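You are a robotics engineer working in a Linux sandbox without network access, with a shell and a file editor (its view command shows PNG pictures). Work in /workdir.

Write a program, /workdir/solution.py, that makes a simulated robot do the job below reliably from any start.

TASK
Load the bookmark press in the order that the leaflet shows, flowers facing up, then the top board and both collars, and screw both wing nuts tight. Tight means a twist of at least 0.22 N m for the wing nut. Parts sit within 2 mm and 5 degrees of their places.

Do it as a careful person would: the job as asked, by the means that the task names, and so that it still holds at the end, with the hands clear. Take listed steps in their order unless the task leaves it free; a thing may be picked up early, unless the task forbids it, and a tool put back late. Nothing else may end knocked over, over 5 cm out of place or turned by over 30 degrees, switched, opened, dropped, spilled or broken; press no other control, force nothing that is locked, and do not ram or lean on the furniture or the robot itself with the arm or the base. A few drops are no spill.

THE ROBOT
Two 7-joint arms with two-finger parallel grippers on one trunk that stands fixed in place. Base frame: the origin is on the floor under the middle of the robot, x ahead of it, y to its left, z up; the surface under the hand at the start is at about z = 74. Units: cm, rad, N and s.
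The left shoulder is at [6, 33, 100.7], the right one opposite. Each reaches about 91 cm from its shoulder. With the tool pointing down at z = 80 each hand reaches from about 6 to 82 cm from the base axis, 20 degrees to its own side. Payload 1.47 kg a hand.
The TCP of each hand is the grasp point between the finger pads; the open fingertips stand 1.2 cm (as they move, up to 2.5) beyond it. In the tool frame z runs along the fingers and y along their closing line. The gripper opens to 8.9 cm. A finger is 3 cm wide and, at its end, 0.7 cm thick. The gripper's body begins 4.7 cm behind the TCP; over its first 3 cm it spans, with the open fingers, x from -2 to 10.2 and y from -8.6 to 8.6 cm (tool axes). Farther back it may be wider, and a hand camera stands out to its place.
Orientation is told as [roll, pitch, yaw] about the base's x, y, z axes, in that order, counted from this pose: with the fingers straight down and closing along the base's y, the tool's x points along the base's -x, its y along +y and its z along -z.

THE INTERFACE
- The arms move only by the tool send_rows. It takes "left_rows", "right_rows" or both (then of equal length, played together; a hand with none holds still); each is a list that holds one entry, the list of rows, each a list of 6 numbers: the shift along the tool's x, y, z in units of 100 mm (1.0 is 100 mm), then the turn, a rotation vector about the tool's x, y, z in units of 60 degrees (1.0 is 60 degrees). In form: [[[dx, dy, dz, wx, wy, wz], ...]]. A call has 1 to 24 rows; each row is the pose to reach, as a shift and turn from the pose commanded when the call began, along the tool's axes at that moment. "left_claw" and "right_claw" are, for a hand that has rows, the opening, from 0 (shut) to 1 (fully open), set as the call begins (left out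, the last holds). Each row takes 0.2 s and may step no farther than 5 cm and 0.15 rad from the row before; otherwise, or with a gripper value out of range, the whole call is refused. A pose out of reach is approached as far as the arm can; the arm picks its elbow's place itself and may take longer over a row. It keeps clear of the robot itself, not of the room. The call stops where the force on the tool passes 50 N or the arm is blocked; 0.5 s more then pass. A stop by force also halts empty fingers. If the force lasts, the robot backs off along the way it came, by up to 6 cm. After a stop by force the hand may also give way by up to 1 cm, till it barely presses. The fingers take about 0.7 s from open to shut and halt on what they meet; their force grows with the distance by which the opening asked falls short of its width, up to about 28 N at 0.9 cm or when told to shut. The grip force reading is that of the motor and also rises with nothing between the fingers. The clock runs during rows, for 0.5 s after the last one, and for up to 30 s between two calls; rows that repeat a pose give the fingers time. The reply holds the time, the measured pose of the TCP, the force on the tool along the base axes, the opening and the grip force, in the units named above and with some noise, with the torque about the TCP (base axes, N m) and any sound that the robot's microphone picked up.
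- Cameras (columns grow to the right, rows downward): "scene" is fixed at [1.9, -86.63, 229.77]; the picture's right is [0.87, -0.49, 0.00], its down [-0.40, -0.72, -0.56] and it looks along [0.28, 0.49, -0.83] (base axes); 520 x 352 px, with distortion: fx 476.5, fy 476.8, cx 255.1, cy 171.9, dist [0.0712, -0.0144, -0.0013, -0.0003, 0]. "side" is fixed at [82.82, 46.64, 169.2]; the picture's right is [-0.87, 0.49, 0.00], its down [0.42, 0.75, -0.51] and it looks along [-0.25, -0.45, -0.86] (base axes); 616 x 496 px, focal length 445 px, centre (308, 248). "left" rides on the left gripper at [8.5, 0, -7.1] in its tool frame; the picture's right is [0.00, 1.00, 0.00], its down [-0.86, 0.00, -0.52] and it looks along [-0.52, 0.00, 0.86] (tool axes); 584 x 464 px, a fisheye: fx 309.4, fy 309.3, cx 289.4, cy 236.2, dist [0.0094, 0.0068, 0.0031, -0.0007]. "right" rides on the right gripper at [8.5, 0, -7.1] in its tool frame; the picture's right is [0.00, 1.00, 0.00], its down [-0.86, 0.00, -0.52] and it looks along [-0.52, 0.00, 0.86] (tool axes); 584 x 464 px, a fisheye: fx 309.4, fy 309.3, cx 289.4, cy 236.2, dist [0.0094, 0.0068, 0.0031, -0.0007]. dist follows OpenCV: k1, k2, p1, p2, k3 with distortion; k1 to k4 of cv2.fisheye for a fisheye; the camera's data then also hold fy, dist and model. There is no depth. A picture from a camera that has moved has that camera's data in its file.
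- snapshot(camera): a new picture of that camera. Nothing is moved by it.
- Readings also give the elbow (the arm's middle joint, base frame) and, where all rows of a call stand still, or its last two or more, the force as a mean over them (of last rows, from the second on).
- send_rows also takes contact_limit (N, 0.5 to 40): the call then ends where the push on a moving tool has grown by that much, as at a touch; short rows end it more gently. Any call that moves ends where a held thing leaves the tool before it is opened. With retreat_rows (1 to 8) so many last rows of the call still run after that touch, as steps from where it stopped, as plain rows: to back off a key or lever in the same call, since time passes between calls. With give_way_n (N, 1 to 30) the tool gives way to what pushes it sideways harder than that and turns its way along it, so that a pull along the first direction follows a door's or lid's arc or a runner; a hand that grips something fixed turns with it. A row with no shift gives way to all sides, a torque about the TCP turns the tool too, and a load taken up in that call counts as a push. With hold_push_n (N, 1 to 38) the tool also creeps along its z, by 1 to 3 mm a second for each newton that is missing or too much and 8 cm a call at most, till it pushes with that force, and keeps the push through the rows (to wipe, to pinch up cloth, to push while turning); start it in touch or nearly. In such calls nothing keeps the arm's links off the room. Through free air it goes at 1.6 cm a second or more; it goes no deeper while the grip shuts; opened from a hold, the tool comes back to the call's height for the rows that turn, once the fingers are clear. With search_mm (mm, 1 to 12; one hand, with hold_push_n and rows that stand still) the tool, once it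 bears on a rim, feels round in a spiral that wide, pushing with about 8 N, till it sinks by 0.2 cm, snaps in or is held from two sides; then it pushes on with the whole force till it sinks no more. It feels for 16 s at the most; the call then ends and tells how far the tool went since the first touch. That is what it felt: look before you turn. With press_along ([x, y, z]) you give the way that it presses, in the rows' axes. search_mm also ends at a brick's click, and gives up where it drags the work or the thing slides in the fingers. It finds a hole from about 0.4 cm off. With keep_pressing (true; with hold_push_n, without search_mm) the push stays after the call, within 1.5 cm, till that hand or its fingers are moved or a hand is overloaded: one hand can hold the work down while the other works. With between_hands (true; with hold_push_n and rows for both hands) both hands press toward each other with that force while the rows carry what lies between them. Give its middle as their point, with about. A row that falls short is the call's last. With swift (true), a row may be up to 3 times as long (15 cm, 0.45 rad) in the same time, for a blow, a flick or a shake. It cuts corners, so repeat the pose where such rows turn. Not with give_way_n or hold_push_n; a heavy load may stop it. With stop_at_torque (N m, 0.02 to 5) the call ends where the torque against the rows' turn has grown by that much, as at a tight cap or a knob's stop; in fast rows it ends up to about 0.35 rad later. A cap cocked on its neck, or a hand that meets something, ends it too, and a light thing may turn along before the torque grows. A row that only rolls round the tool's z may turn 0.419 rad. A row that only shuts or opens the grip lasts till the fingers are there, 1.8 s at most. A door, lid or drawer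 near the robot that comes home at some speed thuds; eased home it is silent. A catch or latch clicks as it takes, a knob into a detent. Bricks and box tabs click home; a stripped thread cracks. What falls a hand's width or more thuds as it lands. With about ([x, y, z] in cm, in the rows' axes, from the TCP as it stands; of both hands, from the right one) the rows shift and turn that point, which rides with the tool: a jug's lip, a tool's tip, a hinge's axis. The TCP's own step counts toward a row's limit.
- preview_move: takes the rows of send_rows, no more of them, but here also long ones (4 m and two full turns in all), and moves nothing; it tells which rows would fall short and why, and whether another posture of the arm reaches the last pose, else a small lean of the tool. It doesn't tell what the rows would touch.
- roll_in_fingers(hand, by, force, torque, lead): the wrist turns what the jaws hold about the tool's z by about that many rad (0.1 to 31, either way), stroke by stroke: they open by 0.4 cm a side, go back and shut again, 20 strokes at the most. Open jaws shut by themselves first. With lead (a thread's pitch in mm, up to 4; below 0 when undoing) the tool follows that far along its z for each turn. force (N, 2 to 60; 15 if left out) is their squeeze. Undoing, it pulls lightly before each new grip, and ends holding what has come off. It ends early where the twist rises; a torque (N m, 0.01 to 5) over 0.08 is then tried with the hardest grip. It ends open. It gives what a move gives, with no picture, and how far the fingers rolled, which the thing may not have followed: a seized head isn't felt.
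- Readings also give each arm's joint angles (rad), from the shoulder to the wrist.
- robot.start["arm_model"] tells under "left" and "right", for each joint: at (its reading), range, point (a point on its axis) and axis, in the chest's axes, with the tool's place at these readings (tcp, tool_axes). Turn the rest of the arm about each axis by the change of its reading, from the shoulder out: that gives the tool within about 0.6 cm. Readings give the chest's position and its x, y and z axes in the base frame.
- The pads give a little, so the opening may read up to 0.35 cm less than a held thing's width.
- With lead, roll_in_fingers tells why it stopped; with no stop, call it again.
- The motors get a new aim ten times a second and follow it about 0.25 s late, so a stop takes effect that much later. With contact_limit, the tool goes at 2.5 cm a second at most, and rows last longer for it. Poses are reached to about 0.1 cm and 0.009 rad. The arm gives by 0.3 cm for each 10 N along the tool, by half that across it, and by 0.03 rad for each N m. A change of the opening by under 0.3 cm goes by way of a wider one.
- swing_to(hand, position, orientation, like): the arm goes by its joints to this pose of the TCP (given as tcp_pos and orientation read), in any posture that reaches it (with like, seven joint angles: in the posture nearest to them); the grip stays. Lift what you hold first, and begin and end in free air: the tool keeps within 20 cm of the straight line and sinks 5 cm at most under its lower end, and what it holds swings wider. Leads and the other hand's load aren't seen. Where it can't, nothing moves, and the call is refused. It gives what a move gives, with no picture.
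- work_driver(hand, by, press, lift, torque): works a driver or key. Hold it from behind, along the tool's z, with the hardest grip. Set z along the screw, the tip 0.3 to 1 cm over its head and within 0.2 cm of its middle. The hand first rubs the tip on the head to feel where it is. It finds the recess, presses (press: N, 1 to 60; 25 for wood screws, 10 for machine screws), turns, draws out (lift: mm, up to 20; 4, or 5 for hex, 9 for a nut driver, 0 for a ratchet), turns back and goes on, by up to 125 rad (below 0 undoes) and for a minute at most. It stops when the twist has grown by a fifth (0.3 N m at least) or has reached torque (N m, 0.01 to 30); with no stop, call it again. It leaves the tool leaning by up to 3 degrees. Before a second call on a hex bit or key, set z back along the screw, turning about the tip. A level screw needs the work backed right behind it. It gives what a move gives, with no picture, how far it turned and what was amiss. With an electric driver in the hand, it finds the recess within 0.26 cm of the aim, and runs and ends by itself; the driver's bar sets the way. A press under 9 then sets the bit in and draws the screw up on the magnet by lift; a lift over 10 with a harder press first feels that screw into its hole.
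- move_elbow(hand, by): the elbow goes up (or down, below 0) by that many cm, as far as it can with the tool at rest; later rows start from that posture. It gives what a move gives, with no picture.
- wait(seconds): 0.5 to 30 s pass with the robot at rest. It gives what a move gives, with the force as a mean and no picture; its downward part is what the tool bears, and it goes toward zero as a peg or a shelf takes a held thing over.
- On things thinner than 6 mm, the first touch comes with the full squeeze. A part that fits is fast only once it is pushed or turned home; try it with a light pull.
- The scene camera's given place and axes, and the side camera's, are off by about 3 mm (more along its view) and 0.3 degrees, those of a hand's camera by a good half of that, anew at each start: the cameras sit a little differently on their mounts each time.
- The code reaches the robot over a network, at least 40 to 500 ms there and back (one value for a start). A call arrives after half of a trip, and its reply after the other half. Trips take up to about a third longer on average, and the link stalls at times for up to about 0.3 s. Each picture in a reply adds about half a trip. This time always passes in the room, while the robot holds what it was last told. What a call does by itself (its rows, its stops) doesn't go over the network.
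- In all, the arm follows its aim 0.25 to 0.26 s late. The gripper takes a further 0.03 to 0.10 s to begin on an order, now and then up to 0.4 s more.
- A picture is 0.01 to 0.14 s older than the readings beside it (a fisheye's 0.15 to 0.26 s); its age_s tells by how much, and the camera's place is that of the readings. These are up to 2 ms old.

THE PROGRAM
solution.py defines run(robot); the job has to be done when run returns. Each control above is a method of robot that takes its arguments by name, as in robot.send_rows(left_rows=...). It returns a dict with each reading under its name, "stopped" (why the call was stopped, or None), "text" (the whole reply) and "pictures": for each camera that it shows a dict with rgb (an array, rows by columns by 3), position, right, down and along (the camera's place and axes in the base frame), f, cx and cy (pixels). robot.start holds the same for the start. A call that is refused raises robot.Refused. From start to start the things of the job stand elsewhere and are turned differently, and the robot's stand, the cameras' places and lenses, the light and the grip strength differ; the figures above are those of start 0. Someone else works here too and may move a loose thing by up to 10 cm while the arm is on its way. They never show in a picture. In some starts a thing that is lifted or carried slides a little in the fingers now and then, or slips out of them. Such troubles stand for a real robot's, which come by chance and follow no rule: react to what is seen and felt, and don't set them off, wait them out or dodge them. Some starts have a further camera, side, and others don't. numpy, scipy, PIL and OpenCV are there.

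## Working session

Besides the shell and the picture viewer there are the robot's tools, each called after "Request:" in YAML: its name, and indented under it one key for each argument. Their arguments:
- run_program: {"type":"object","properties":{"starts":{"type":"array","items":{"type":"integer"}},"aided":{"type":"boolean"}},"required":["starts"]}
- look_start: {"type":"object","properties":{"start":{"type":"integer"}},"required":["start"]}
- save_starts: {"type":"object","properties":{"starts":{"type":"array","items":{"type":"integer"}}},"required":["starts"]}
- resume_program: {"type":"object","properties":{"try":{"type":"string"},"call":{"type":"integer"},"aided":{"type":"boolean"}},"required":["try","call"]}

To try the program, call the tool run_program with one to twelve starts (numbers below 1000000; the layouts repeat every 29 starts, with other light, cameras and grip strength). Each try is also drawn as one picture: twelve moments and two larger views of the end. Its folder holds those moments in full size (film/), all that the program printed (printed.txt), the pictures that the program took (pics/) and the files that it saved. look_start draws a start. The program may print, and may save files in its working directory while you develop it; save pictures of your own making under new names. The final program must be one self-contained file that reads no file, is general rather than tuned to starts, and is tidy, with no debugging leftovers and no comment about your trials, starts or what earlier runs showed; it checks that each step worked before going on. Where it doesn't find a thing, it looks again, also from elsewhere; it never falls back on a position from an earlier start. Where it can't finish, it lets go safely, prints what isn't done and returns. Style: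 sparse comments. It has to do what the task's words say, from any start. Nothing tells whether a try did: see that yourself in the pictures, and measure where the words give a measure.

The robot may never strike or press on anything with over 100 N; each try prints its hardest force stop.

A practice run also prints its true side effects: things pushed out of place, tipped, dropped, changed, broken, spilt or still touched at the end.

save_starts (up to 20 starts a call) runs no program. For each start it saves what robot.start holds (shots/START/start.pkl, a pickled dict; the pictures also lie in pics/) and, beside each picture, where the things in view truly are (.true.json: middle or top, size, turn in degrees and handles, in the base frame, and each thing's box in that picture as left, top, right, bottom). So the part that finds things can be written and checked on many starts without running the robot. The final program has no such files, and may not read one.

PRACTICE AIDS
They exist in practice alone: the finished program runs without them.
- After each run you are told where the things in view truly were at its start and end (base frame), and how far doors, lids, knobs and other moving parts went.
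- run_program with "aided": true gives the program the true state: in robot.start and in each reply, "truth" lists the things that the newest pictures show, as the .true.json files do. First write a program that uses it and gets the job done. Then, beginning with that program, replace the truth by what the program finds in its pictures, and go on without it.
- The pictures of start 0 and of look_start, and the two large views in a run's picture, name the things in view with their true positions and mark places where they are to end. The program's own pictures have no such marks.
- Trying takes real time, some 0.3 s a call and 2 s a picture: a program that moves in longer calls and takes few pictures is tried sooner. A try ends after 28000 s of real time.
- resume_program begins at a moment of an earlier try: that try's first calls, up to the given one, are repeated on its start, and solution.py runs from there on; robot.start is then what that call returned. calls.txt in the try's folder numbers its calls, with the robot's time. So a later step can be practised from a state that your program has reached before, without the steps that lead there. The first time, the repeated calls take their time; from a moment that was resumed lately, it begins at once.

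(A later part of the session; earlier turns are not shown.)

```bash
cd /workdir && cat src/d_job.py
```

```text
# ---------------------------------------------------------------- the job


class Job:
    def __init__(self, robot):
        self.robot = robot
        self.arms = [Arm(robot, side) for side in ("left", "right")]
        self.active = self.arms[0]
        self.loose, self.rests, self.leaflet, self.base = [], [], None, None
        self.layers, self.nudged = [], []
        self.on_stud = {-1: [], 1: []}
        self.steps = list(ORDER + ("collar", "collar", "nut", "nut"))

    # ---- the table and what is on it

    @property
    def load(self):
        return sum(SIZE[kind][2] for kind in self.layers)

    @property
    def top(self):
        return TABLE + SIZE["base"][2] + self.load

    def lid(self):
        """The uppermost flat part of the press."""
        kind = (["base"] + self.layers)[-1]
        return Thing(kind, self.base.pose.raised_to(self.top - SIZE[kind][2]))

    def tip(self, end):
        return self.base.pose.at([end * STUD_X, 0, STUD_TOP])

    def cloud(self, without=None, press=True, small=True):
        """Points on everything that a hand could run into."""
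        parts = [t.body() for t in self.loose if t is not without and (small or not t.small)] + [np.zeros((0, 3))]
        parts += map(bars, self.rests)
        if self.leaflet:
            face = grid(np.linspace(0, 1, 30), np.linspace(-21, 21, 43))
            parts.append(self.leaflet.at(np.c_[13.4 * face[:, 0], face[:, 1], 26.5 * face[:, 0]]))
            parts.append(self.leaflet.at(grid(np.linspace(0, 19.3, 30), [-21, 21], [0.4])))
        if self.base and press:
            if without is not self.base:
                face = self.lid().body()[::2] * [1, 1, 0]
                parts += [self.base.body()] + [face + z * UP for z in np.linspace(TABLE, self.top - 0.15, 7)]
            for end, fitted in self.on_stud.items():
                radius, top = ((0.3, STUD_TOP), (1.0, STUD_TOP), (1.9, STUD_TOP + 2.1))[len(fitted)]
                parts += [self.base.pose.at(arc(end * STUD_X, z, radius, 12)[0]) for z in np.arange(top, 2, -0.7)]
        return np.concatenate(parts)

    def on_press(self, plate):
        return norm(self.base.pose.local(plate.pose.p)[:2]) < 1.0 and plate.pose.p[2] < self.top + 0.5

    def crowds_press(self, thing):
        return self.base.covers(thing.body(), 2.0).any()

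    def spot_loose(self, view):
        """The collars and nuts that stand on the table or on the top board, and not on a stud."""
        found = [part for part in spot_small(view) if self.in_plain_sight(view, part.pose.p)]
        for part in spot_small(view, self.top) if "board" in self.layers else ():
            if self.lid().covers(part.pose.p) and all(norm((part.pose.p - self.tip(end))[:2]) > (1, 1.5, 3)[len(fitted)]
                                                      for end, fitted in self.on_stud.items()):
                found.append(part)
        return found

    def spot_nuts(self, *views):
        """As spot_loose, but from several pictures, which also show the nuts that have toppled."""
        spots = [([view for view in views if self.in_plain_sight(view, p)], p) for p in steel_spots(views)]
        nuts = [nut for nut in itertools.starmap(match_nut, spots)
                if nut.score > 0.65 and all(norm((bars(rest) - nut.pose.p)[:, :2]).min() > 0.5 for rest in self.rests)]
        others = distinct([part for view in views for part in self.spot_loose(view)])
        return nuts + [part for part in others if all(norm(part.pose.p - nut.pose.p) > 2.6 for nut in nuts)]

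    def merge(self, sightings):
        """One part for each place at which some were seen, of the kind that most sightings give."""
        things = []
        for best in distinct(sightings):
            group = [s for s in sightings if same_place(s, best)]
            kind = max({s.kind for s in group}, key=lambda k: sum(s.score for s in group if s.kind == k))
            thing = max((s for s in group if s.kind == kind), key=lambda s: s.score)
            things.append(Thing(kind, thing.pose, sum(s.score for s in group if s.kind == kind)))
        return things

    def notice(self, found):
        """Takes sightings into the list of loose parts."""
        for thing in found:
            twins = [t for t in self.loose
                     if same_place(t, thing) and (t.kind == thing.kind or t.small or coincide(t, thing))]
            mistaken = any(t.kind != thing.kind and t.score > thing.score for t in twins)
            if not mistaken and (thing.small or not self.on_press(thing)):
                self.loose = [t for t in self.loose if t not in twins] + [thing]

    def forget(self, thing):
        self.loose = [t for t in self.loose if t is not thing]

    def parts(self, kind):
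        return sorted((t for t in self.loose if t.kind.endswith(kind)), key=lambda t: -t.score)

    def behind_press(self, view, p):
        rises = np.linspace(1, self.top - TABLE + 2.5 * ("board" in self.layers), 6)[:, None]
        return self.base.covers(p + rises * (view.camera.p - p) / (view.camera.p[2] - TABLE), 0.2).any()

    def in_plain_sight(self, view, p):
        """Whether that place is on the bare table, and not behind the press."""
        if self.leaflet and (abs(self.leaflet.local(p)[:2] - [20, 0]) < [20, 21.5]).all():
            return False
        return not (self.behind_press(view, p) or any(t.covers(p, 0.5) for t in self.loose if not t.small))

    def lookouts(self, arm):
        return [pointing_down([x, y * arm.sign, 104], 0, lean)
                for x, y, lean in ((47, 36, 0.1), (66, 36, 0.45), (64, 9, 0.45), (47, 9, 0.1))]

    def survey(self):
        """Finds everything, and calibrates both hand cameras on the plates."""
        views, close, plates, bases = [], [], [], []
        for arm in self.arms:
            arm.swing_home()
        for arm in self.arms:
            for pose in self.lookouts(arm):
                self.travel(arm, pose)
                views.append(arm.look())
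                plates += spot_plates(views[-1])
                bases += spot_press(views[-1])
            middle = min([t.pose.p for t in plates] or [pose.p], key=lambda p: norm(p[:2] - [52, 28 * arm.sign]))
            for twist, z in ((-2.1, 92), (0, 88), (2.1, 92)):
                self.travel(arm, pointing_down([*middle[:2], z], arm.bearing(middle) + twist))
                close.append(arm.look())
                plates += spot_plates(close[-1])
        plates = self.merge(plates)
        bases = [b for b in self.merge(bases) if not any(same_place(b, t) for t in plates)]
        self.base = max(bases, key=lambda t: t.score, default=None)
        views, wide = views + close, views
        on_rails = [Thing(t.kind, level(*t.pose.p[:2], TABLE + RAIL_TOP, t.pose.yaw)) for t in plates
                    if t.kind != "board" and abs(t.pose.p[2] - TABLE - RAIL_TOP) < 0.7 and t.pose.tilt < 0.1]
        calibrate(views, on_rails + [self.base] * bool(self.base))
        self.loose = plates = [lay_flat(views, refine(views, t, LOOSE)) for t in plates]
        self.rests, self.leaflet = spot_rests(wide, plates), spot_leaflet(wide)
        if not self.base:
            self.find_base()
        self.loose += self.merge([part for view in wide for part in self.spot_loose(view)])
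        debug_world(self)  #DBG

    def views_round(self, about):
        """Pictures of a place from three sides."""
        arm = min(self.arms, key=lambda a: norm(about - a.shoulder))
        for turn, height in ((0, 22), (1.2, 26), (-1.2, 26)):
            for lean in np.arange(0, 0.9, 0.15):
                head = arm.bearing(about) + (0 if lean else turn)
                place = np.r_[about[:2], TABLE + height] - 28 * lean * heading(head + turn / 3)
                pose = pointing_down(place, head, lean)
                if arm.reaches(pose.p, pose.R) and clearance(pose, hand_boxes(FULL_OPENING), self.cloud()) > 2:
                    self.travel(arm, pose)
                    yield arm.look()
                    break

    def sweep(self, about=None):
        """Pictures of the table: first from round about a place, then of all of it."""
        if about is not None:
            yield from self.views_round(about)
        for shift in ([0, 0, 0], [-6, 7, -7]):
            for arm in sorted(self.arms, key=lambda a: a is not self.active):
                for pose in self.lookouts(arm):
                    self.travel(arm, pose.moved(vec(*shift) * [1, arm.sign, 1]))
                    yield arm.look()

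    def spot_base(self, view):
        top = (self.lid().kind, self.lid().pose.p[2]) if self.base else ()
        found = [t for t in spot_press(view, *top) if not any(same_place(t, other) for other in self.loose)]
        if found:
            self.adopt_base(found[0].pose)
        return bool(found)

    def find_base(self):
        for view in self.sweep(self.base and self.base.pose.p):
            if self.spot_base(view):
                return
        raise Trouble("the press base is nowhere to be seen")

    def adopt_base(self, pose):
        if self.base and pose.R[:, 0] @ self.base.pose.R[:, 0] < 0:
            pose = pose * level(0, 0, 0, np.pi)
        self.base = Thing("base", level(*pose.p[:2], TABLE, pose.yaw))

    def find_fallen(self, kind, about):
        """Plates of that kind near the place, and then those that stand steeply against a side of the press."""
        views = list(self.views_round(about))
        yield from spot_fallen(views, kind, about, guess_fallen(views, kind, about))
        sides = [self.base.pose * level(0, 0, 0, yaw) * Pose([0, -2.9, 0]) for yaw in (0, np.pi)]
        for side in sorted(sides, key=lambda side: side.local(about)[1]) if self.base.covers(about, 6) else ():
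            side = side * Pose([side.local(about)[0], 0, 0])
            guesses = [side * Pose([x, -3.5 / np.tan(tilt), 0], rot(tilt, 0, 0)) * Pose([0, 2.6, 0])
                       for x, tilt in grid(np.arange(-8, 9), [1.0, 1.3, 1.55])]
            views = list(self.views_round(side.at([0, -15, 0])))
            yield from (plate for plate in spot_fallen(views, kind, about, guesses) if plate.score > 0.88)

    def search(self, kind, about=None):
        """Looks about until one more part of that kind is known."""
        count, small = len(self.parts(kind)), kind in ("collar", "nut")
        if about is not None and not small:
            new = (plate for plate in self.find_fallen(kind, about)
                   if not (self.on_press(plate) or any(coincide(plate, other) for other in self.loose)))
            self.loose += itertools.islice(new, 1)
        spot, at_once = {"nut": (self.spot_nuts, 3), "collar": (self.spot_loose, 1)}.get(kind, (spot_plates, 1))
        sweep = self.sweep(about if small else None)
        while len(self.parts(kind)) <= count and (views := list(itertools.islice(sweep, at_once))):
            self.notice(spot(*views))
        debug("searched", kind, [(t.kind, t.pose.p, round(float(t.pose.tilt), 2), round(float(t.score), 2)) for t in self.parts(kind)])  #DBG
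        if not self.parts(kind):
            raise Trouble(f"no {kind} is to be seen")

    # ---- getting about

    def route(self, arm, target):
        """The corners of a way up, across and down, no higher than it takes to pass over everything."""
        start, cloud = arm.aim, self.cloud()
        boxes = hand_boxes(arm.opening if arm.held else FULL_OPENING, arm.held)
        best = (-1, None)
        for back, z in itertools.product((0, 10), min(start.p[2], target.p[2]) + np.arange(0, 20, 1.5)):
            ends = [pose.raised_to(max(z, pose.p[2])) for pose in (start, target)]
            if back:
                ends[1:1] = [end.moved(-back * heading(arm.bearing(end.p))) for end in ends]
            way = [pose for a, b in zip(ends, ends[1:]) for pose in [a] + arm.steps(a, b, 1.5)]
            gap = min(clearance(pose, boxes, cloud) for pose in way)
            gap = min(gap, min(pose.at(finger_corners(arm.opening))[:, 2].min() for pose in way) - TABLE)
            best = max(best, (gap, ends), key=lambda b: b[0])
            if gap > 1.1:
                break
        corners = [start]
        for corner in best[1]:
            if min(norm(corner.p - other.p) + turn_between(corner, other) for other in (corners[-1], target)) > 0.01:
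                corners.append(corner)
        return corners[1:] + [target]

    def travel(self, arm, target):
        """Sends the other arm home and brings this one to the target, an empty hand open. False if it falls short."""
        if self.active is not arm:
            self.travel(self.active, self.active.home)
        self.active = arm
        for again in (False, True):
            if again:
                arm.rise(3)
            if again or arm.elbow_sag > 0.7:
                arm.raise_elbow()
            if not arm.go(*self.route(arm, target), opening=None if arm.held else FULL_OPENING):
                return True
        return False

    def arrive(self, arm, target):
        if not self.travel(arm, target):
            arm.dead_ends.append(target)
            raise Unreached

    # ---- choosing a grip

    def takes(self, thing, plain, without=None):
        """The (arm, grip) pairs that get hold of the part where it lies, the best first."""
        ways, places, turns = grips(thing.kind)
        p, R = thing.pose.at(places), thing.pose.R @ turns
        allowed, options = np.array([way.plain or not plain for way in ways]), []
        for arm in self.arms:
            usable = allowed & arm.reaches(p, R) & arm.reaches(p + 5 * UP, R)
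            effort = 0.12 * abs(arm.twist(p, R)) + 0.015 * norm(p - arm.shoulder) + 0.3 * (arm is not self.active)
            options += [(ways[i].cost + effort[i], arm, ways[i]) for i in np.flatnonzero(usable)]
        cloud = self.cloud(without or thing)
        for _, arm, grip in sorted(options, key=lambda option: option[0]):
            if thing.pose.at(grip.feet)[:, 2].min() > TABLE:
                hand = hand_boxes(grip.opening) + hand_boxes(grip.width)
                if arm.can_be_at(thing.pose * grip.pose, 5, hand, cloud, 0.2):
                    yield arm, grip

    def seats(self, kind):
        """The poses that the part may end in."""
        base, top = self.base.pose, self.top - TABLE
        if kind not in ("collar", "nut"):
            return [base * level(0, 0, top, yaw) for yaw in (0, np.pi)]
        return [base * level(end * STUD_X, 0, top + (kind == "nut"), yaw) for end, fitted in self.on_stud.items()
                if len(fitted) == (kind == "nut") for yaw in np.arange(12) * np.pi / 6]

    def seat_for(self, arm, kind, held):
        """The seat that this arm gets to best with the part as it is held, or None."""
        cloud, boxes = self.cloud(press=False), hand_boxes(FULL_OPENING)
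        tools = [seat * held.inv() for seat in self.seats(kind)]
        for tool in sorted(tools, key=lambda t: abs(arm.twist(t.p, t.R)) + 0.05 * norm(t.p - arm.shoulder)):
            seat, turns = tool * held, either_way(0.8, 1.6) if kind == "nut" else [0]
< truncated lines 283-636 >
...lid.pose.yaw - self.base.pose.yaw), support(view, lid), plate_kind(view, lid.pose, lid.size[2]), "share", threaded_share(view, lid))  #DBG
        bare = not any(self.on_stud.values())
        if (threaded_share if bare else edge_share)(view, lid) < 0.58 or not looks_like(view, lid):
            debug_draw(view, lid, "lid")  #DBG
            return False
        before = self.base.pose  #DBG
        ends = [[-STUD_X, 0, 0], [STUD_X, 0, 0]]
        if norm(lid.pose.at(ends) - self.lid().pose.at(ends)).max() > 0.25:
            self.adopt_base(lid.pose)
        near = np.sign(self.base.pose.local(view.camera.p)[0])
        if norm((view.camera.p - self.tip(near))[:2]) < 4:
            self.sight_tip(view, near)
        if bare:
            studs = fit_studs(view, self.base.pose)
            debug("studs", before.local(studs.pose.at(ends)) - ends, support(view, studs))  #DBG
            self.adopt_base(studs.pose)
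        return True

    def overlook(self, arm, aside=0.0):
        """A picture along the press, with the camera over one of its studs or that far to the side."""
        options = []
        for back, side, turn in grid([0, 4, 8], [-aside, aside], [0, np.pi]):
            p = self.base.pose.at([0.3 * aside * np.cos(turn), side, STUD_TOP + 4.5 + 0.5 * aside])
            pose = pointing_down(p - back * heading(arm.bearing(p)), self.base.pose.yaw + turn)
            effort = 3 * back + norm(pose.p - arm.aim.p) + 20 * turn_between(pose, arm.aim)
            options.append((effort + 200 * (not arm.reaches(pose.p, pose.R)), pose))
        self.travel(arm, min(options, key=lambda option: option[0])[1])
        view = arm.look()
        if arm.held:
            view.hide(Thing(arm.held.kind, view.tool * arm.held.pose).body(9, 0.2))
        return view

    def locate_press(self, arm):
        """Looks at the press, past any part in the hand, and searches for it if it has been moved."""
        view = self.overlook(arm, 12.0 if arm.held and not arm.held.small else 0.0)
        if not (self.sight_press(view) or self.spot_base(view)):
            if arm.held:
                self.restage(arm)
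            self.find_base()
            self.sight_press(self.overlook(self.active))

    # ---- plates

    def stack(self, arm):
        """Slips the held plate over the studs and lets it go on the stack. False if it needs a new grip."""
        kind, located = arm.held.kind, False
        for attempt in range(8):
            seat = arm.held and self.seat_for(arm, kind, arm.held.pose)
            if not seat:
                break
            on_base, before = self.base.pose.inv() * seat, arm.held.pose
            self.arrive(arm, seat.raised_to(TIP_Z + 0.9) * before.inv())
            view = arm.look()
            if not self.in_hand(arm, view):
                break
            if norm(arm.held.pose.p - before.p) > 0.25 or turn_between(arm.held.pose, before) > 0.03:
                continue
            aligned = self.sight_tip(view, np.sign(self.base.pose.local(view.camera.p)[0])) or located
            if aligned and self.thread_on(arm, self.base.pose * on_base):
                arm.let_go(6.8)
                if not self.landed(arm, kind):
                    raise Lost(seat.p)
                return True
            if attempt % 2 or not aligned:
                self.locate_press(arm)
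                located = True
        return False

    def thread_on(self, arm, seat):
        """Lowers the plate down the studs. False, with the plate clear of them, if it catches."""
        before = arm.held.pose
        over, entered = (seat.raised_to(TIP_Z + gap) * before.inv() for gap in (0.5, -1.5))
        if norm((over.p - arm.aim.p)[:2]) + 9 * turn_between(over, arm.aim) > 0.3:
            arm.go(over.moved(0.3 * UP), stride=1)
        caught = arm.feel_to(over, entered, limit=2.5)
        self.in_hand(arm, arm.look())
        change = before.inv() * arm.held.pose
        if caught or norm(rotvec(change.R)) > 0.04 or abs(change.p[2]) > 0.5:
            debug("caught", (arm.pose * arm.held.pose).p[2] - TIP_Z, change.p, rotvec(change.R))  #DBG
            arm.go(over.moved(1.5 * UP), stride=1)
            return False
        lowest = min(arm.pose.at(finger_corners(arm.opening))[:, 2].min() - 0.1, (arm.pose * arm.held.pose).p[2])
        arm.feel_to(arm.aim.moved((seat.p[2] - lowest) * UP))
        return True

    def landed(self, arm, kind):
        """Whether such a plate is now seen on top of the stack."""
        self.layers.append(kind)
        for aside in (0, 4):
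            view = self.overlook(arm, aside)
            if self.sight_press(view) and plate_kind(view, self.lid().pose, SIZE[kind][2]):
                return True
        self.layers.pop()
        return False

    # ---- collars and nuts

    def on_tip(self, arm, end, twist, held):
        """The upright tool's pose when the part that it holds at `held` rests on the stud's tip."""
        R = pointing_down(self.tip(end), arm.bearing(self.tip(end)) + twist).R
        return Pose(self.tip(end) - R @ held, R)

    def look_at_stud(self, arm, end):
        tool = self.on_tip(arm, end, 0.0, vec(7.5, 0, 4.1))
        self.arrive(arm, tool)
        return arm.look()

    def touch_stud(self, arm, end, twist, depth):
        """Lowers the held part onto the stud, by `depth` at most. Gives the tool's pose at the tip, or None."""
        for _ in range(3):
            if not arm.held or not self.can_fit(arm, end):
                break
            view = self.look_at_stud(arm, end)
            if not self.in_hand(arm, view):
                break
            if not self.sight_tip(view, end):
                self.locate_press(arm)
                continue
            tool = self.on_tip(arm, end, twist, arm.held.pose.p)
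            arm.go(tool.moved(1.3 * UP), tool.moved(0.5 * UP), stride=2)
            if not self.in_hand(arm, arm.look()):
                break
            tool = self.on_tip(arm, end, twist, arm.held.pose.p)
            arm.feel_to(tool.moved(0.3 * UP), tool.moved(-depth * UP), limit=3)
            debug("touch", arm.held.kind, arm.pose.p - tool.p)  #DBG
            if arm.pose.p[2] > tool.p[2] - 0.12:
                arm.wriggle()
                debug("wriggled", arm.pose.p - tool.p)  #DBG
            return tool
        return None

    def can_fit(self, arm, end):
        tool = self.on_tip(arm, end, 0.0, vec(0, 0, 4))
        return arm.reaches(tool.p, tool.R, 0.3)

    def free_stud(self, arm):
        """The stud that the held part is to go on."""
        seat = self.seat_for(arm, arm.held.kind, arm.held.pose)
        return seat and int(np.sign(self.base.pose.local(seat.p)[0]))

    def stud_is_at(self, end, p):
        """The press slides with a part that is on its stud."""
        self.base.pose = self.base.pose.moved((p - self.tip(end)) * [1, 1, 0])

    def fit_collar(self, arm):
        end, depth = self.free_stud(arm), TIP_Z - self.top
        for _ in range(4):
            tool = end and self.touch_stud(arm, end, 0.0, depth + 0.1)
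            if not tool:
                break
            if 0.3 < tool.p[2] - arm.pose.p[2] < depth - 0.2:
                arm.feel_to(arm.aim.raised_to(tool.p[2] - depth - 0.1), limit=3)
            if tool.p[2] - arm.pose.p[2] > depth - 0.6:
                self.stud_is_at(end, arm.pose.at(arm.held.pose.p))
                arm.let_go(4)
                if not self.collar_landed(arm, end):
                    raise Lost(self.tip(end))
                return True
            arm.go(tool.moved(1.3 * UP), stride=1)
        return False

    def collar_landed(self, arm, end):
        """Whether a collar is now seen round the stud."""
        arm.go(arm.aim.raised_to(TIP_Z + 4.1))
        for _ in range(2):
            view = self.look_at_stud(arm, end)
            found = self.sight_tip(view, end)
            seat = self.base.pose * Pose([end * STUD_X, 0, self.top - TABLE])
            collar = refine([view], Thing("collar", seat), FLAT, (5, 4, 3, 2, 2))
            debug("collar landed", found, collar.pose.p - seat.p, support(view, collar))  #DBG
            if found and norm(collar.pose.p - seat.p) < 0.25 and support(view, collar).get(0, 0) > 0.6:
                self.on_stud[end].append("collar")
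                return True
            debug_draw(view, collar, "collar")  #DBG
            self.locate_press(arm)
        return False

    def fit_nut(self, arm):
        """Starts the held nut on a stud, where it has caught when half a turn draws it down, and screws it tight."""
        end = self.free_stud(arm)
        for _ in range(4):
            tool = end and self.touch_stud(arm, end, np.pi / 2, 0.5)
            if not tool:
                break
            arm.roll(np.pi, 0.14, hold_push_n=3, stop_at_torque=0.15)
            debug("nut sunk", arm.pose.p - tool.p)  #DBG
            if 0.13 < tool.p[2] - arm.pose.p[2] < 0.6:
                nut = Thing("nut", (arm.pose * arm.held.pose).raised_to(TIP_Z - LEAD_IN - PITCH / 2))
                arm.held = None
                self.on_stud[end].append("nut")
                self.screw_down(arm, end, nut)
                self.tighten(arm, end, nut)
                return True
            arm.roll(-np.pi, 0.14)
            arm.go(tool.moved(1.3 * UP), stride=1)
        return False

    def take_wings(self, arm, end, nut):
        """Lets go of the nut, turns back if the wrist needs room, and shuts the fingers on the wings."""
        for again in (False, True, True):
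            arm.ease_off()
            arm.roll(-np.pi * (arm.twist(arm.aim.p, arm.aim.R) < -0.7), 0.41, pause=3, opening=7.0)
            view = arm.look()
            guess = Thing("nut", nut.pose * level(0, 0, 0, again * wing_yaw(view, nut)))
            seen = refine([view], guess, upright(0.3, 0.3), (7, 6, 5, 4, 3, 2, 2))
            debug("nutfit", seen.pose.p, seen.pose.p - nut.pose.p, "dyaw", wrap(seen.pose.yaw - nut.pose.yaw, np.pi), support(view, seen))  #DBG
            if support(view, seen).get(0, 0) > 0.6:
                nut.pose = seen.pose
            self.stud_is_at(end, nut.pose.p)
            head = arm.aim.yaw + wrap(nut.pose.yaw - arm.aim.yaw, np.pi)
            arm.go(pointing_down(nut.pose.p + (HUB_TOP + fingertip(0.3) + 0.3) * UP, head))
            arm.set_jaws(0)
            if 0.05 < arm.opening < 0.6:
                return
        self.on_stud[end].pop()
        arm.set_jaws(7.0)
        raise Lost(nut.pose.p)

    def turn_nut(self, arm, nut, angle, step, **options):
        """Turns the nut, and counts how far down the thread it has gone."""
        before = arm.pose.yaw
        arm.roll(angle, step, **options)
        turned = wrap(before - arm.pose.yaw - angle / 2) + angle / 2
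        nut.pose = level(*nut.pose.p[:2], nut.pose.p[2] - PITCH * turned / (2 * np.pi), arm.pose.yaw)

    def screw_down(self, arm, end, nut):
        """Runs the nut down to its collar by half turns, with a light hand."""
        for _ in range(20):
            self.take_wings(arm, end, nut)
            gap = nut.pose.p[2] - self.top - SIZE["collar"][2]
            if gap < 0.02:
                return
            room = min(np.pi, arm.twist(arm.aim.p, arm.aim.R) + 2.4, 2 * np.pi * gap / PITCH)
            self.turn_nut(arm, nut, room, 0.14, hold_push_n=1.5, stop_at_torque=0.08)
            debug("STROKE z", nut.pose.p[2], "by hand", arm.pose.p[2] - fingertip(arm.opening) - HUB_TOP, arm.reply["stopped"])  #DBG
        raise Trouble("a wing nut binds on its stud")

    def tighten(self, arm, end, nut):
        """Turns the nut on in small steps. A push down and toward its middle keeps the press from turning along."""
        inward, twists = -4 * end * self.base.pose.R[:, 0], [0.0]
        while len(twists) < 50 and np.mean(twists[-2:]) < TIGHT and sum(t > 0.2 for t in twists) < 10:
            if arm.twist(arm.aim.p, arm.aim.R) < (-2.3 if twists[-1] > 0.1 else -1.2):
                self.take_wings(arm, end, nut)
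            for push in (6, 12, 18, 25, 25) if arm.push < 25 else ():
                arm.bear_down(push, inward * push / 25)
            self.turn_nut(arm, nut, 0.12 if twists[-1] > 0.1 or len(twists) < 3 else 0.3, 0.05, hold_push_n=25)
            moving = arm.reading("wrist_torque")[2]  #DBG
            arm.bear_down(25, inward)
            twists.append(arm.reading("wrist_torque")[2])
            debug("TIGHT", len(twists), twists[-1], moving, "F", self.base.pose.R.T @ arm.reading("ft_force") * [end, 1, 1], "z", nut.pose.p[2], "by hand", arm.pose.p[2] - fingertip(arm.opening) - HUB_TOP, "op", arm.opening)  #DBG
        arm.ease_off()
        arm.set_jaws(7.0)
        arm.rise(4)
        if np.mean(twists[-3:]) < 0.28:
            raise Trouble("a wing nut would not tighten")
        debug("base before", self.base.pose.p, np.degrees(self.base.pose.yaw))  #DBG
        self.locate_press(arm)
        debug("base after", self.base.pose.p, np.degrees(self.base.pose.yaw))  #DBG

    # ---- all of it

    def fell_into_place(self, kind, where):
        ends = [end for end in (-1, 1) if norm((where - self.tip(end))[:2]) < 1 and not self.on_stud[end]]
        if kind == "collar":
            return any(self.collar_landed(self.active, end) for end in ends)
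        return kind != "nut" and norm((where - self.base.pose.p)[:2]) < 1 and self.landed(self.active, kind)

    def install(self, kind):
        fit = {"collar": self.fit_collar, "nut": self.fit_nut}.get(kind, self.stack)
        for _ in range(20):
            try:
                if self.active.held:
                    self.restage(self.active)
                self.draw_press_near()
                if fit(self.fetch(kind)):
                    debug("DONE", kind)  #DBG
                    return
            except Unreached:
                debug("UNREACHED", kind)  #DBG
                continue
            except Lost as lost:
                debug("LOST", kind, lost.args[0])  #DBG
                if self.fell_into_place(kind, lost.args[0]):
                    return
                self.search(kind, lost.args[0])
        raise Trouble(f"the {kind} would not go on")

    def withdraw(self):
        """Puts down what is still held and takes the hand away."""
        arm = next((arm for arm in self.arms if arm.held), self.active)
        with contextlib.suppress(Trouble, Lost, Unreached):
            if arm.held:
                self.restage(arm)
        with contextlib.suppress(Lost):
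            if arm.held:
                arm.feel_to(arm.aim.raised_to(TABLE))
        arm.let_go(max(arm.opening + 1.5, 5.0))
        arm.rise(4)
        self.travel(arm, arm.home)


def run(robot):
    job = debug_start(Job(robot))
    try:
        job.survey()
        while job.steps:
            job.install(job.steps[0])
            job.steps.pop(0)
    except (Trouble, Lost, Unreached, robot.Refused) as trouble:
        print(f"Not done: {', '.join(job.steps)} ({trouble})")
    job.withdraw()
```

```bash
cd /workdir && sed -n 280,640p src/d_job.py
```

```text
        tools = [seat * held.inv() for seat in self.seats(kind)]
        for tool in sorted(tools, key=lambda t: abs(arm.twist(t.p, t.R)) + 0.05 * norm(t.p - arm.shoulder)):
            seat, turns = tool * held, either_way(0.8, 1.6) if kind == "nut" else [0]
            if all(arm.can_be_at(tool.turned(turn), TIP_Z + 1.5 - seat.p[2], boxes, cloud, 0.8) for turn in turns):
                return seat
        return None

    def straight_way(self, thing):
        """An arm and grip with which the part goes from where it lies onto the press, or a toppled one is stood up."""
        return next(((arm, grip) for arm, grip in self.takes(thing, True)
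                     if thing.toppled or self.seat_for(arm, thing.kind, grip.pose.inv())), None)

    def free_places(self, arm):
        """The places at which the held part can be put down, the nearest first."""
        held, cloud, now = arm.held, self.cloud(), arm.pose * arm.held.pose
        spots = grid(np.arange(38, 74, 3), np.arange(-54, 55, 3), [TABLE], np.arange(12) * np.pi / 6)
        places = [level(*spot) for spot in spots]
        all_known = len(self.layers) + sum(not t.small for t in self.loose) + 1 >= len(ORDER)
        if all_known and not held.small:
            places += [rest.pose * level(*at) for rest in self.rests for at in grid([0], SLOTS, [RAIL_TOP], [0, np.pi])]
        places.sort(key=lambda at: norm(at.p - now.p) + 4 * abs(wrap(at.yaw - now.yaw)) - 12 * (at.p[2] > TABLE))
        hand = hand_boxes(arm.opening + 1.5)
        for margin, place in itertools.product((1.5, 0.5), places):
            tool, (x, y, _) = place * held.pose.inv(), held.put(place).body(30).T
            near = min(norm((place.p - other.shoulder)[:2]) for other in self.arms) < 69
            if near and x.min() > 35 and abs(y).max() < 57 and arm.reaches(tool.p, tool.R):
                lift, gap = (0.3, 0.15) if place.p[2] > TABLE else (0, margin)
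                roomy = room_round(held.put(place.moved(lift * UP)), cloud) > gap
                if roomy and arm.can_be_at(tool.moved(0.3 * UP), 4, hand, cloud):
                    yield place

    # ---- taking and putting down

    def recognise_small(self, view, thing):
        """As recognise. The last sighting stands if the press hides the part from here."""
        p, fits = thing.pose.p, []
        if not thing.toppled:
            found = [t for t in spot_small(view, p[2]) if t.kind == thing.kind and same_place(t, thing)]
            fits = [fit_small(view, thing.kind, t.pose.p, (7, 7, 5, 4, 3, 2, 2)) for t in found + [thing]]
            fits = [fit for fit in fits if support(view, fit).get(0, 0) > 0.6]
        if thing.kind == "toppled nut":
            seen = match_nut([view], p)
            fits = [thing] if seen.score > 0.45 and norm(seen.pose.p - p) < 0.7 else []
        elif thing.kind.endswith("collar") and not fits:
            seen = fit_toppled_collar(view, p, either_way(0.5))
            debug("on rim", seen.pose.p, seen.pose.yaw, support(view, seen))  #DBG
            fits = [seen] if quality(view, seen) > 0.72 else []
        hidden = p[2] < TABLE + 1 and any(self.behind_press(view, corner) for corner in thing.body(9)[::2])
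        return next(iter(fits), thing if hidden else None)

    def recognise(self, arm, thing):
        """The part as the hand's camera shows it, if it is about where it was thought to be."""
        views, reaches = [arm.look()], (12, 9, 7, 5, 4, 3, 2, 2)
        if thing.small:
            return self.recognise_small(views[0], thing)
        if thing is self.base:
            return self.base if self.sight_press(views[0]) else None
        seen = lay_flat(views, refine(views, thing, LOOSE, reaches))
        if seen.pose.tilt > 0.01 or not borne_out(views[0], seen):
            here, across = arm.aim, heading(seen.pose.yaw + np.pi / 2)
            self.travel(arm, here.moved(4 * UP + 5 * across * np.sign(across @ (arm.shoulder - here.p))))
            views.append(arm.look())
            self.arrive(arm, here)
            seen = best_fit(views, [seen, thing], reaches)
        debug_seen(views[0], thing, seen)  #DBG
        thing.face_down &= plate_kind(views[0], seen.pose, seen.size[2]) != thing.kind
        return seen if any(borne_out(view, seen) for view in views) else None

    def plate_in_hand(self, arm, view):
        """Measures how the held plate sits in the fingers. False if the picture doesn't show it there."""
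        tries = grid([0, -1, 1, -2, 2], [0, -0.35, 0.35], [0, -0.12, 0.12, -0.3, 0.3])
        best, pivot = (0.0, None), Pose([0, 0, arm.held.pose.p[2]])
        for x, z, pitch in sorted(tries, key=lambda t: norm(t / [1, 0.35, 0.12])):
            guess = view.tool * pivot * Pose([x, 0, z], rot(0, pitch, 0)) * pivot.inv() * arm.held.pose
            fit = refine([view], Thing(arm.held.kind, guess), IN_JAWS, (9, 7, 5, 4, 3, 2, 2))
            shares = list(support(view, fit).values()) or [0]
            best = max(best, (0.7 * np.mean(shares) + 0.3 * min(shares), fit), key=lambda b: b[0])
            if best[0] > 0.75:
                break
        if best[0] > 0.5:
            arm.held.pose = view.tool.inv() * best[1].pose
        debug_held(arm, view, best)  #DBG
        return best[0] > 0.5

    def small_in_hand(self, arm, view, first=False):
        """Measures where the held collar or nut sits. False if it has slid, for one picture can't tell which way."""
        guess = Thing(arm.held.kind, view.tool * arm.held.pose)
        fit = refine([view], guess, upright(0.3, 0.1), (6, 5, 4, 3, 2, 2))
        change = fit.pose.p - guess.pose.p
        steady = norm(change) < (0.35 if first else 0.16) and quality(view, fit, 2) > 0.62
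        debug("small", fit.kind, arm.held.pose.p, (view.tool.inv() * fit.pose).p, support(view, fit), steady)  #DBG
        if steady:
            arm.held.pose = view.tool.inv() * fit.pose.moved(0 * change if first else -0.5 * change)
        else:  #DBG
            debug_draw(view, fit, "small")  #DBG
        return steady

    def in_hand(self, arm, view):
        seen = self.small_in_hand(arm, view) if arm.held.small else self.plate_in_hand(arm, view)
        if not seen:
            arm.check_hold()
        return seen

    def approach(self, arm, thing, tool):
        """Looks at the part from over the tool's pose. False if it lies so differently that it needs a new plan."""
        before, hand, cloud = thing.pose, hand_boxes(FULL_OPENING), self.cloud(thing)
        height = next((z for z in (5, 6.5) if clearance(tool.moved(z * UP), hand, cloud) > 0.4), 8)
        self.arrive(arm, tool.moved(height * UP))
        seen = self.recognise(arm, thing)
        if not seen:
            self.forget(thing)
            raise Lost(before.p)
        yaw = before.yaw + (0 if thing.kind == "collar" else wrap(seen.pose.yaw - before.yaw, np.pi))
        thing.pose = seen.pose * level(0, 0, 0, yaw - seen.pose.yaw)
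        change, same, thing.kind = before.inv() * thing.pose, seen.kind == thing.kind, seen.kind
        return same and norm(change.p) < 0.5 and norm(rotvec(change.R)) < (0.2 if thing.small else 0.05)

    def grasp(self, arm, grip, thing):
        """Shuts the fingers on the part. False if that has to be planned anew."""
        if not self.approach(arm, thing, thing.pose * grip.pose):
            return False
        tool = thing.pose * grip.pose
        arm.go(tool.moved((thing.size[2] + 1.2) * UP), opening=grip.opening, stride=1.5)
        if not (arm.feel_to(tool) and arm.pose.p[2] > tool.p[2] + 0.25):
            if arm.shut_on(grip):
                return True
            arm.set_jaws(grip.opening)
        arm.go(tool.moved(5 * UP))
        return False

    def lift(self, arm, thing):
        """Lifts the part that the fingers have just shut on; they have centred it, and squared a plate."""
        held = arm.pose.inv() * thing.pose
        if not thing.small:
            bite, across = Pose([0, 0, held.p[2]]), held.R[:, 1] * np.sign(held.R[1, 1])
            held = bite * Pose([0, 0, 0], rot_onto(across, vec(0, 1, 0))) * bite.inv() * held
        held.p[1] = 0
        arm.held, arm.held_width = thing.put(held), arm.opening
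        self.forget(thing)
        if thing.small:
            self.small_in_hand(arm, arm.look(), first=True)
        on_studs = any(thing.covers(self.tip(end)) for end in (-1, 1))
        arm.rise(TIP_Z + 3 - thing.pose.p[2] if on_studs else 2.5, stride=1.0)
        if not thing.small:
            self.in_hand(arm, arm.look())

    def set_down(self, arm, place):
        self.arrive(arm, (place * arm.held.pose.inv()).moved(2 * UP))
        if not arm.held.small:
            self.in_hand(arm, arm.look())
        tool = place * arm.held.pose.inv()
        arm.go(tool.moved(1.5 * UP))
        arm.feel_to(tool.moved(-0.1 * UP), limit=3)
        self.loose.append(arm.held.put(place))
        arm.let_go(arm.opening + 1.5)
        arm.rise(4, stride=2)

    def restage(self, arm):
        """Puts the held part down, if it can be at a place from which it goes straight onto the press."""
        places = itertools.islice(self.free_places(arm), 300)
        handy = (place for place in places if self.straight_way(arm.held.put(place)))
        place = next(handy, None) or next(self.free_places(arm), None)
        debug("restage", place and place.p)  #DBG
        if not place:
            raise Trouble(f"there is no room to put the {arm.held.kind} down")
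        self.set_down(arm, place)

    def stand_up(self, arm, grip, thing):
        """Puts a toppled part down to be looked at anew: upright if the hand can tilt so far, else more handily."""
        arm.held, arm.held_width = thing.put(grip.pose.inv()), arm.opening
        if grip.plain:
            tool = pointing_down([0, 0, 0], 0, 1.1)
            x, z = (tool * arm.held.pose).p[0], tool.at(finger_corners(arm.opening))[:, 2].min()
            arm.held = Thing(thing.kind.split()[1], tool.inv() * level(x, 0, z - 0.1, np.pi / 2))
        self.forget(thing)
        arm.rise(4, stride=1.0)
        self.restage(arm)
        raise Lost(self.loose.pop().pose.p)

    def turn_over(self, arm):
        """Holds the plate up on end for the other hand to take from behind. Gives the arm that then has it."""
        other, plate = self.arms[arm is self.arms[0]], arm.held
        held = plate.pose * level(0, 0, 0, np.pi * (plate.pose.R[0, 0] < 0))
        front = pointing_down([42, 0, 100], -arm.sign * np.pi / 2, np.pi / 2) * Pose([0, 0, 2], rot(np.pi, 0, 0))
        self.arrive(arm, front * held.inv())
        back, offset = arm.pose * held * Pose([0, 0, plate.size[2]], rot(np.pi, 0, 0)), held.inv().p[0]
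        grip = Grip(plate.kind, 0, 0, offset=offset - np.copysign(4.6, offset), depth=plate.size[2] + 0.4)
        ready, tool = (back * Pose([0, 0, gap]) * grip.pose for gap in (8, 0))
        taken = not (other.go(ready) or other.feel_to(tool)) and other.shut_on(grip)
        debug("handover", taken, other.pose.p - tool.p, other.opening)  #DBG
        if taken:
            other.held, other.held_width = Thing(plate.kind, other.pose.inv() * back, plate.score), other.opening
        keeper, self.active = (other, arm) if taken else (arm, other)
        self.active.let_go(FULL_OPENING)
        self.active.go(self.active.aim * Pose([0, 0, -12]))
        return keeper

    def drags(self, thing):
        """Ways to draw a part under the fingertips to where it is easy to grip: (arm, tool poses, its last place)."""
        cloud, flat = self.cloud(thing), level(*thing.pose.p[:2], TABLE, thing.pose.yaw)
        hand = hand_boxes(0 if thing.small else 2)
        offsets, slides = ([0], [0]) if thing.small else (either_way(6.5), either_way(6, 11, 16))
        if thing.pose.tilt > 0.3:  # down a slope the fingertips would only slip
            slides = slides[1:]
        moves = grid([3, 5, 7, 9, 12, 15], np.arange(16) * np.pi / 8, offsets, slides)
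        for far, way, x, slide in sorted(moves, key=lambda move: move[0] + abs(move[3])):
            path = [Thing(thing.kind, pose) for pose in trail(flat, x, slide * flat.R[:, 0], far * heading(way))]
            rubs = np.diff([part.covers(cloud).sum() for part in path[::3]]).max() > 0
            if rubs or room_round(path[-1], cloud) < 1 or path[-1].pose.p[0] < 33:
                continue
            if not any(grip.cost < 2.5 for _, grip in itertools.islice(self.takes(path[-1], False, thing), 1)):
                continue
            for lean, turn, arm in itertools.product((0, 0.35, 0.65, 0.95), either_way(0.5, 1.57), self.arms):
                tool = pointing_down(thing.pose.at([x, 0, thing.size[2]]), arm.bearing(flat.p) + turn, lean)
                tool = tool * Pose([1.5 * (lean > 0), 0, -fingertip(2)])
                tools = [part.pose * flat.inv() * tool for part in path]
                sunk = tools[-1].moved((TABLE - thing.pose.p[2]) * UP)
                if all(arm.can_be_at(pose, 5, hand, cloud) for pose in (tool, tools[10], sunk)):
                    debug("drag", thing.kind, thing.pose.p, thing.pose.tilt, slide, far, way, x, lean, turn, arm.side, path[-1].pose.p, path[-1].pose.yaw)  #DBG
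                    yield arm, tools, path[-1].pose
                    break

    def shoves(self, thing):
        """Ways to push a part along from behind, past the press if it is up against that. As for drags."""
        cloud, hand, behind = self.cloud(thing), hand_boxes(0), max(thing.size[:2]) / 2 + 2.5
        yaws = self.base.pose.yaw + np.arange(16) * np.pi / 8 if thing.small else thing.pose.yaw + vec(0, np.pi)
        asides = vec(*either_way(0.7, 1.4, 2.1)) * (0.6 if thing.small else np.cos(thing.pose.tilt))
        postures = grid([0, 0.35, 0.65], asides, either_way(1.57, 0.8, 2.35, 3.14)[1:] + [0])
        for spare_small, far, yaw in grid([True, False], [10, 7, 13, 17], yaws):
            flat = Thing(thing.kind, level(*thing.pose.p[:2], TABLE, yaw))
            goal = flat.put(flat.pose * Pose([far, 0, 0]))
            obstacles = ((self.cloud(thing, False, spare_small), 0.5), (self.cloud(thing, small=False), -1.8))
            if goal.body(9)[:, 0].min() < 27 or any(goal.covers(*o).sum() > flat.covers(*o).sum() for o in obstacles):
                continue
            if thing.small and room_round(goal, cloud) < 1 + spare_small:
                continue
            for (lean, aside, turn), arm in itertools.product(postures, self.arms):
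                tool = pointing_down(flat.pose.at([-behind, aside, 1.5 * np.sin(lean)]), yaw + turn, lean)
                tool = tool * Pose([0, 0, -fingertip(0)])
                tools = [tool.moved(x * heading(yaw)) for x in np.linspace(0, far + 1.5, 21)]
                if all(arm.can_be_at(tool, 5, hand, cloud) for tool in tools[::2]):
                    debug("shove", thing.kind, thing.pose.p, thing.pose.tilt, far, yaw, lean, aside, turn, arm.side, goal.pose.p)  #DBG
                    yield arm, tools + tools[-3:-2], goal.pose
                    break

    def tip_over(self, plate):
        """Tips a plate that stands steeply away from the press by its upper edge, if a fingertip gets behind that."""
        across = heading(plate.pose.yaw + np.pi / 2)
        away, cloud = across * np.sign(across @ (plate.pose.p - self.base.pose.p)), self.cloud(plate)
        postures = grid([1.5, 0.9, 0.4], [0, 0.35, 0.65], either_way(1.57) + [np.pi], either_way(3, 6))
        for (depth, lean, turn, x), arm in itertools.product(postures, self.arms):
            foot, edge = sorted(plate.pose.at(grid([x], [-2.6, 2.6], [plate.size[2] / 2])), key=lambda p: p[2])
            start = edge - 3 * away + (1.5 * np.sin(lean) - depth) * UP
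            tool = pointing_down(start, plate.pose.yaw + turn, lean) * Pose([0, 0, -fingertip(0)])
            tools = [tool.moved(far * away) for far in np.linspace(0, 4.5 + (foot - edge) @ away, 4)]
            if all(arm.can_be_at(tool, 5, hand_boxes(0), cloud, 0.35) for tool in tools):
                debug("tip over", plate.kind, plate.pose.p, plate.pose.tilt, depth, lean, turn, x, arm.side)  #DBG
                self.arrive(arm, tool.moved(5 * UP))
                arm.set_jaws(0)
                arm.feel_to(*tools)
                arm.rise(5)
                self.forget(plate)
                raise Lost(foot + 2.6 * away)

    def nudge(self, thing, patience):
        """Drags or shoves an awkward part in a way not yet tried on it as it lies. False if there is none."""
        tried = [means for means, before in self.nudged if coincide(before, thing)]
        no_purchase = thing.toppled or thing.kind == "nut" or (thing.pose.tilt > 0.05 and self.crowds_press(thing))
        for means in sorted((self.shoves, self.drags) if no_purchase else (self.drags, self.shoves), key=tried.count):
            count, dragging = tried.count(means), means == self.drags
            for arm, tools, goal in itertools.islice(means(thing), count, patience):
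                if not self.approach(arm, thing, tools[0]):
                    return True
                arm.set_jaws(2 if dragging and not thing.small else 0)
                arm.go(tools[0].moved(1.5 * UP), stride=1)
                arm.feel_to(tools[0].moved((-1.0 if dragging else -0.2) * UP), limit=2)
                arm.play([tool.raised_to(arm.aim.p[2]) for tool in tools[:1] * 2 + tools],
                         hold_push_n=4 if dragging else 2, press_along=(-UP @ arm.aim.R).tolist())
                arm.rise(5, stride=1)
                self.nudged.append((means, thing))
                self.forget(thing)
                raise Lost(goal.p)
        return False

    def fetch(self, kind):
        """Ends with such a part in a hand that can fit it, after putting it down nearer if need be."""
        for attempt in range(12):
            parts = self.parts(kind)[:self.steps.count(kind)]
            if not parts:
                self.search(kind)
                continue
            parts = [t for t in parts if self.crowds_press(t)] or parts
            plans = [(*way, t) for t in parts for way in [self.straight_way(t)] if way]
            straight = bool(plans)
            plans = plans or [(*way, t) for t in parts for way in itertools.islice(self.takes(t, False), 1)]
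            arm, grip, thing = min(plans, key=lambda plan: plan[1].cost + 0.3 * (plan[0] is not self.active),
                                   default=(None, None, parts[0]))
            if thing.pose.tilt > 0.9:
                self.tip_over(thing)
            awkward = not grip or attempt > 7 or (grip.cost > 3.5 and not thing.small)
            if awkward and self.nudge(thing, 1 if grip else 4):
                continue
            if not grip:
                self.forget(thing)
                raise Lost(thing.pose.p)
            debug("fetch", kind, thing.pose.p, arm.side, straight, "cost", grip.cost, "skew", grip.skew, grip.pose.p)  #DBG
            if self.grasp(arm, grip, thing):
                if thing.toppled:
                    self.stand_up(arm, grip, thing)
                self.lift(arm, thing)
                if straight and not thing.face_down:
                    return arm
                self.restage(self.turn_over(arm) if straight else arm)
        raise Trouble(f"the {kind} could not be gripped")

    # ---- the press

    def stud_reach(self, base):
        """The reach to spare for a hand upright over the farther stud."""
        tools = [pointing_down(base.at([end * STUD_X, 0, STUD_TOP + 4.3]), 0) for end in (-1, 1)]
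        return min(max(arm.spare_reach(tool.p, tool.R) for arm in self.arms) for tool in tools)

    def draw_press_near(self):
        """Slides the press a little toward the robot if a stud is out of reach."""
        for _ in range(4):
            if self.stud_reach(self.base.pose) > 1.2:
                return
            cloud, start = self.cloud(press=False), self.base.pose
            goals = [level(*start.p + far * heading(way), start.yaw + turn) for far, way, turn in
                     grid([1, 2, 3, 4, 6, 9], np.arange(16) * np.pi / 8, np.linspace(-0.3, 0.3, 7))]
            goals.sort(key=lambda g: norm(g.p - start.p) + 8 * abs(wrap(g.yaw - start.yaw)))
            goals = (g for g in goals if self.stud_reach(g) > 2 and room_round(Thing("base", g), cloud) > 0.5)
            goal = next(goals, None)
            way = goal and next(((arm, grip) for arm, grip in self.takes(self.base, False) if not grip.skew
                                 and arm.can_be_at(goal * grip.pose, 5, hand_boxes(FULL_OPENING), cloud)), None)
            if not way:
                break
            arm, grip = way
            debug("draw", start.p, start.yaw, goal.p, goal.yaw, arm.side, grip.cost, grip.pose.p)  #DBG
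            if self.grasp(arm, grip, self.base):
                arm.go(goal * self.base.pose.inv() * arm.aim, stride=0.5)
                arm.set_jaws(FULL_OPENING)
                self.adopt_base(goal)
                arm.rise(8)
                self.locate_press(arm)
        raise Trouble("the studs are out of reach")

    def sight_tip(self, view, end):
        tip = spot_tip(view, self.tip(end), 1.0 if "board" in self.layers else 0.45)
        if tip is not None:
            self.base.pose = self.base.pose.moved(tip - self.tip(end))
        return tip is not None

    def sight_press(self, view):
        """Measures the press anew, first by its uppermost part and then by its studs. False if it isn't there."""
        lid = refine([view], self.lid(), FLAT, (9, 7, 5, 4, 3, 2, 2))
        debug("lid", lid.kind, self.lid().pose.local(lid.pose.p), wrap(lid.pose.yaw - self.base.pose.yaw), support(view, lid), plate_kind(view, lid.pose, lid.size[2]), "share", threaded_share(view, lid))  #DBG
        bare = not any(self.on_stud.values())
        if (threaded_share if bare else edge_share)(view, lid) < 0.58 or not looks_like(view, lid):
            debug_draw(view, lid, "lid")  #DBG
            return False
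```

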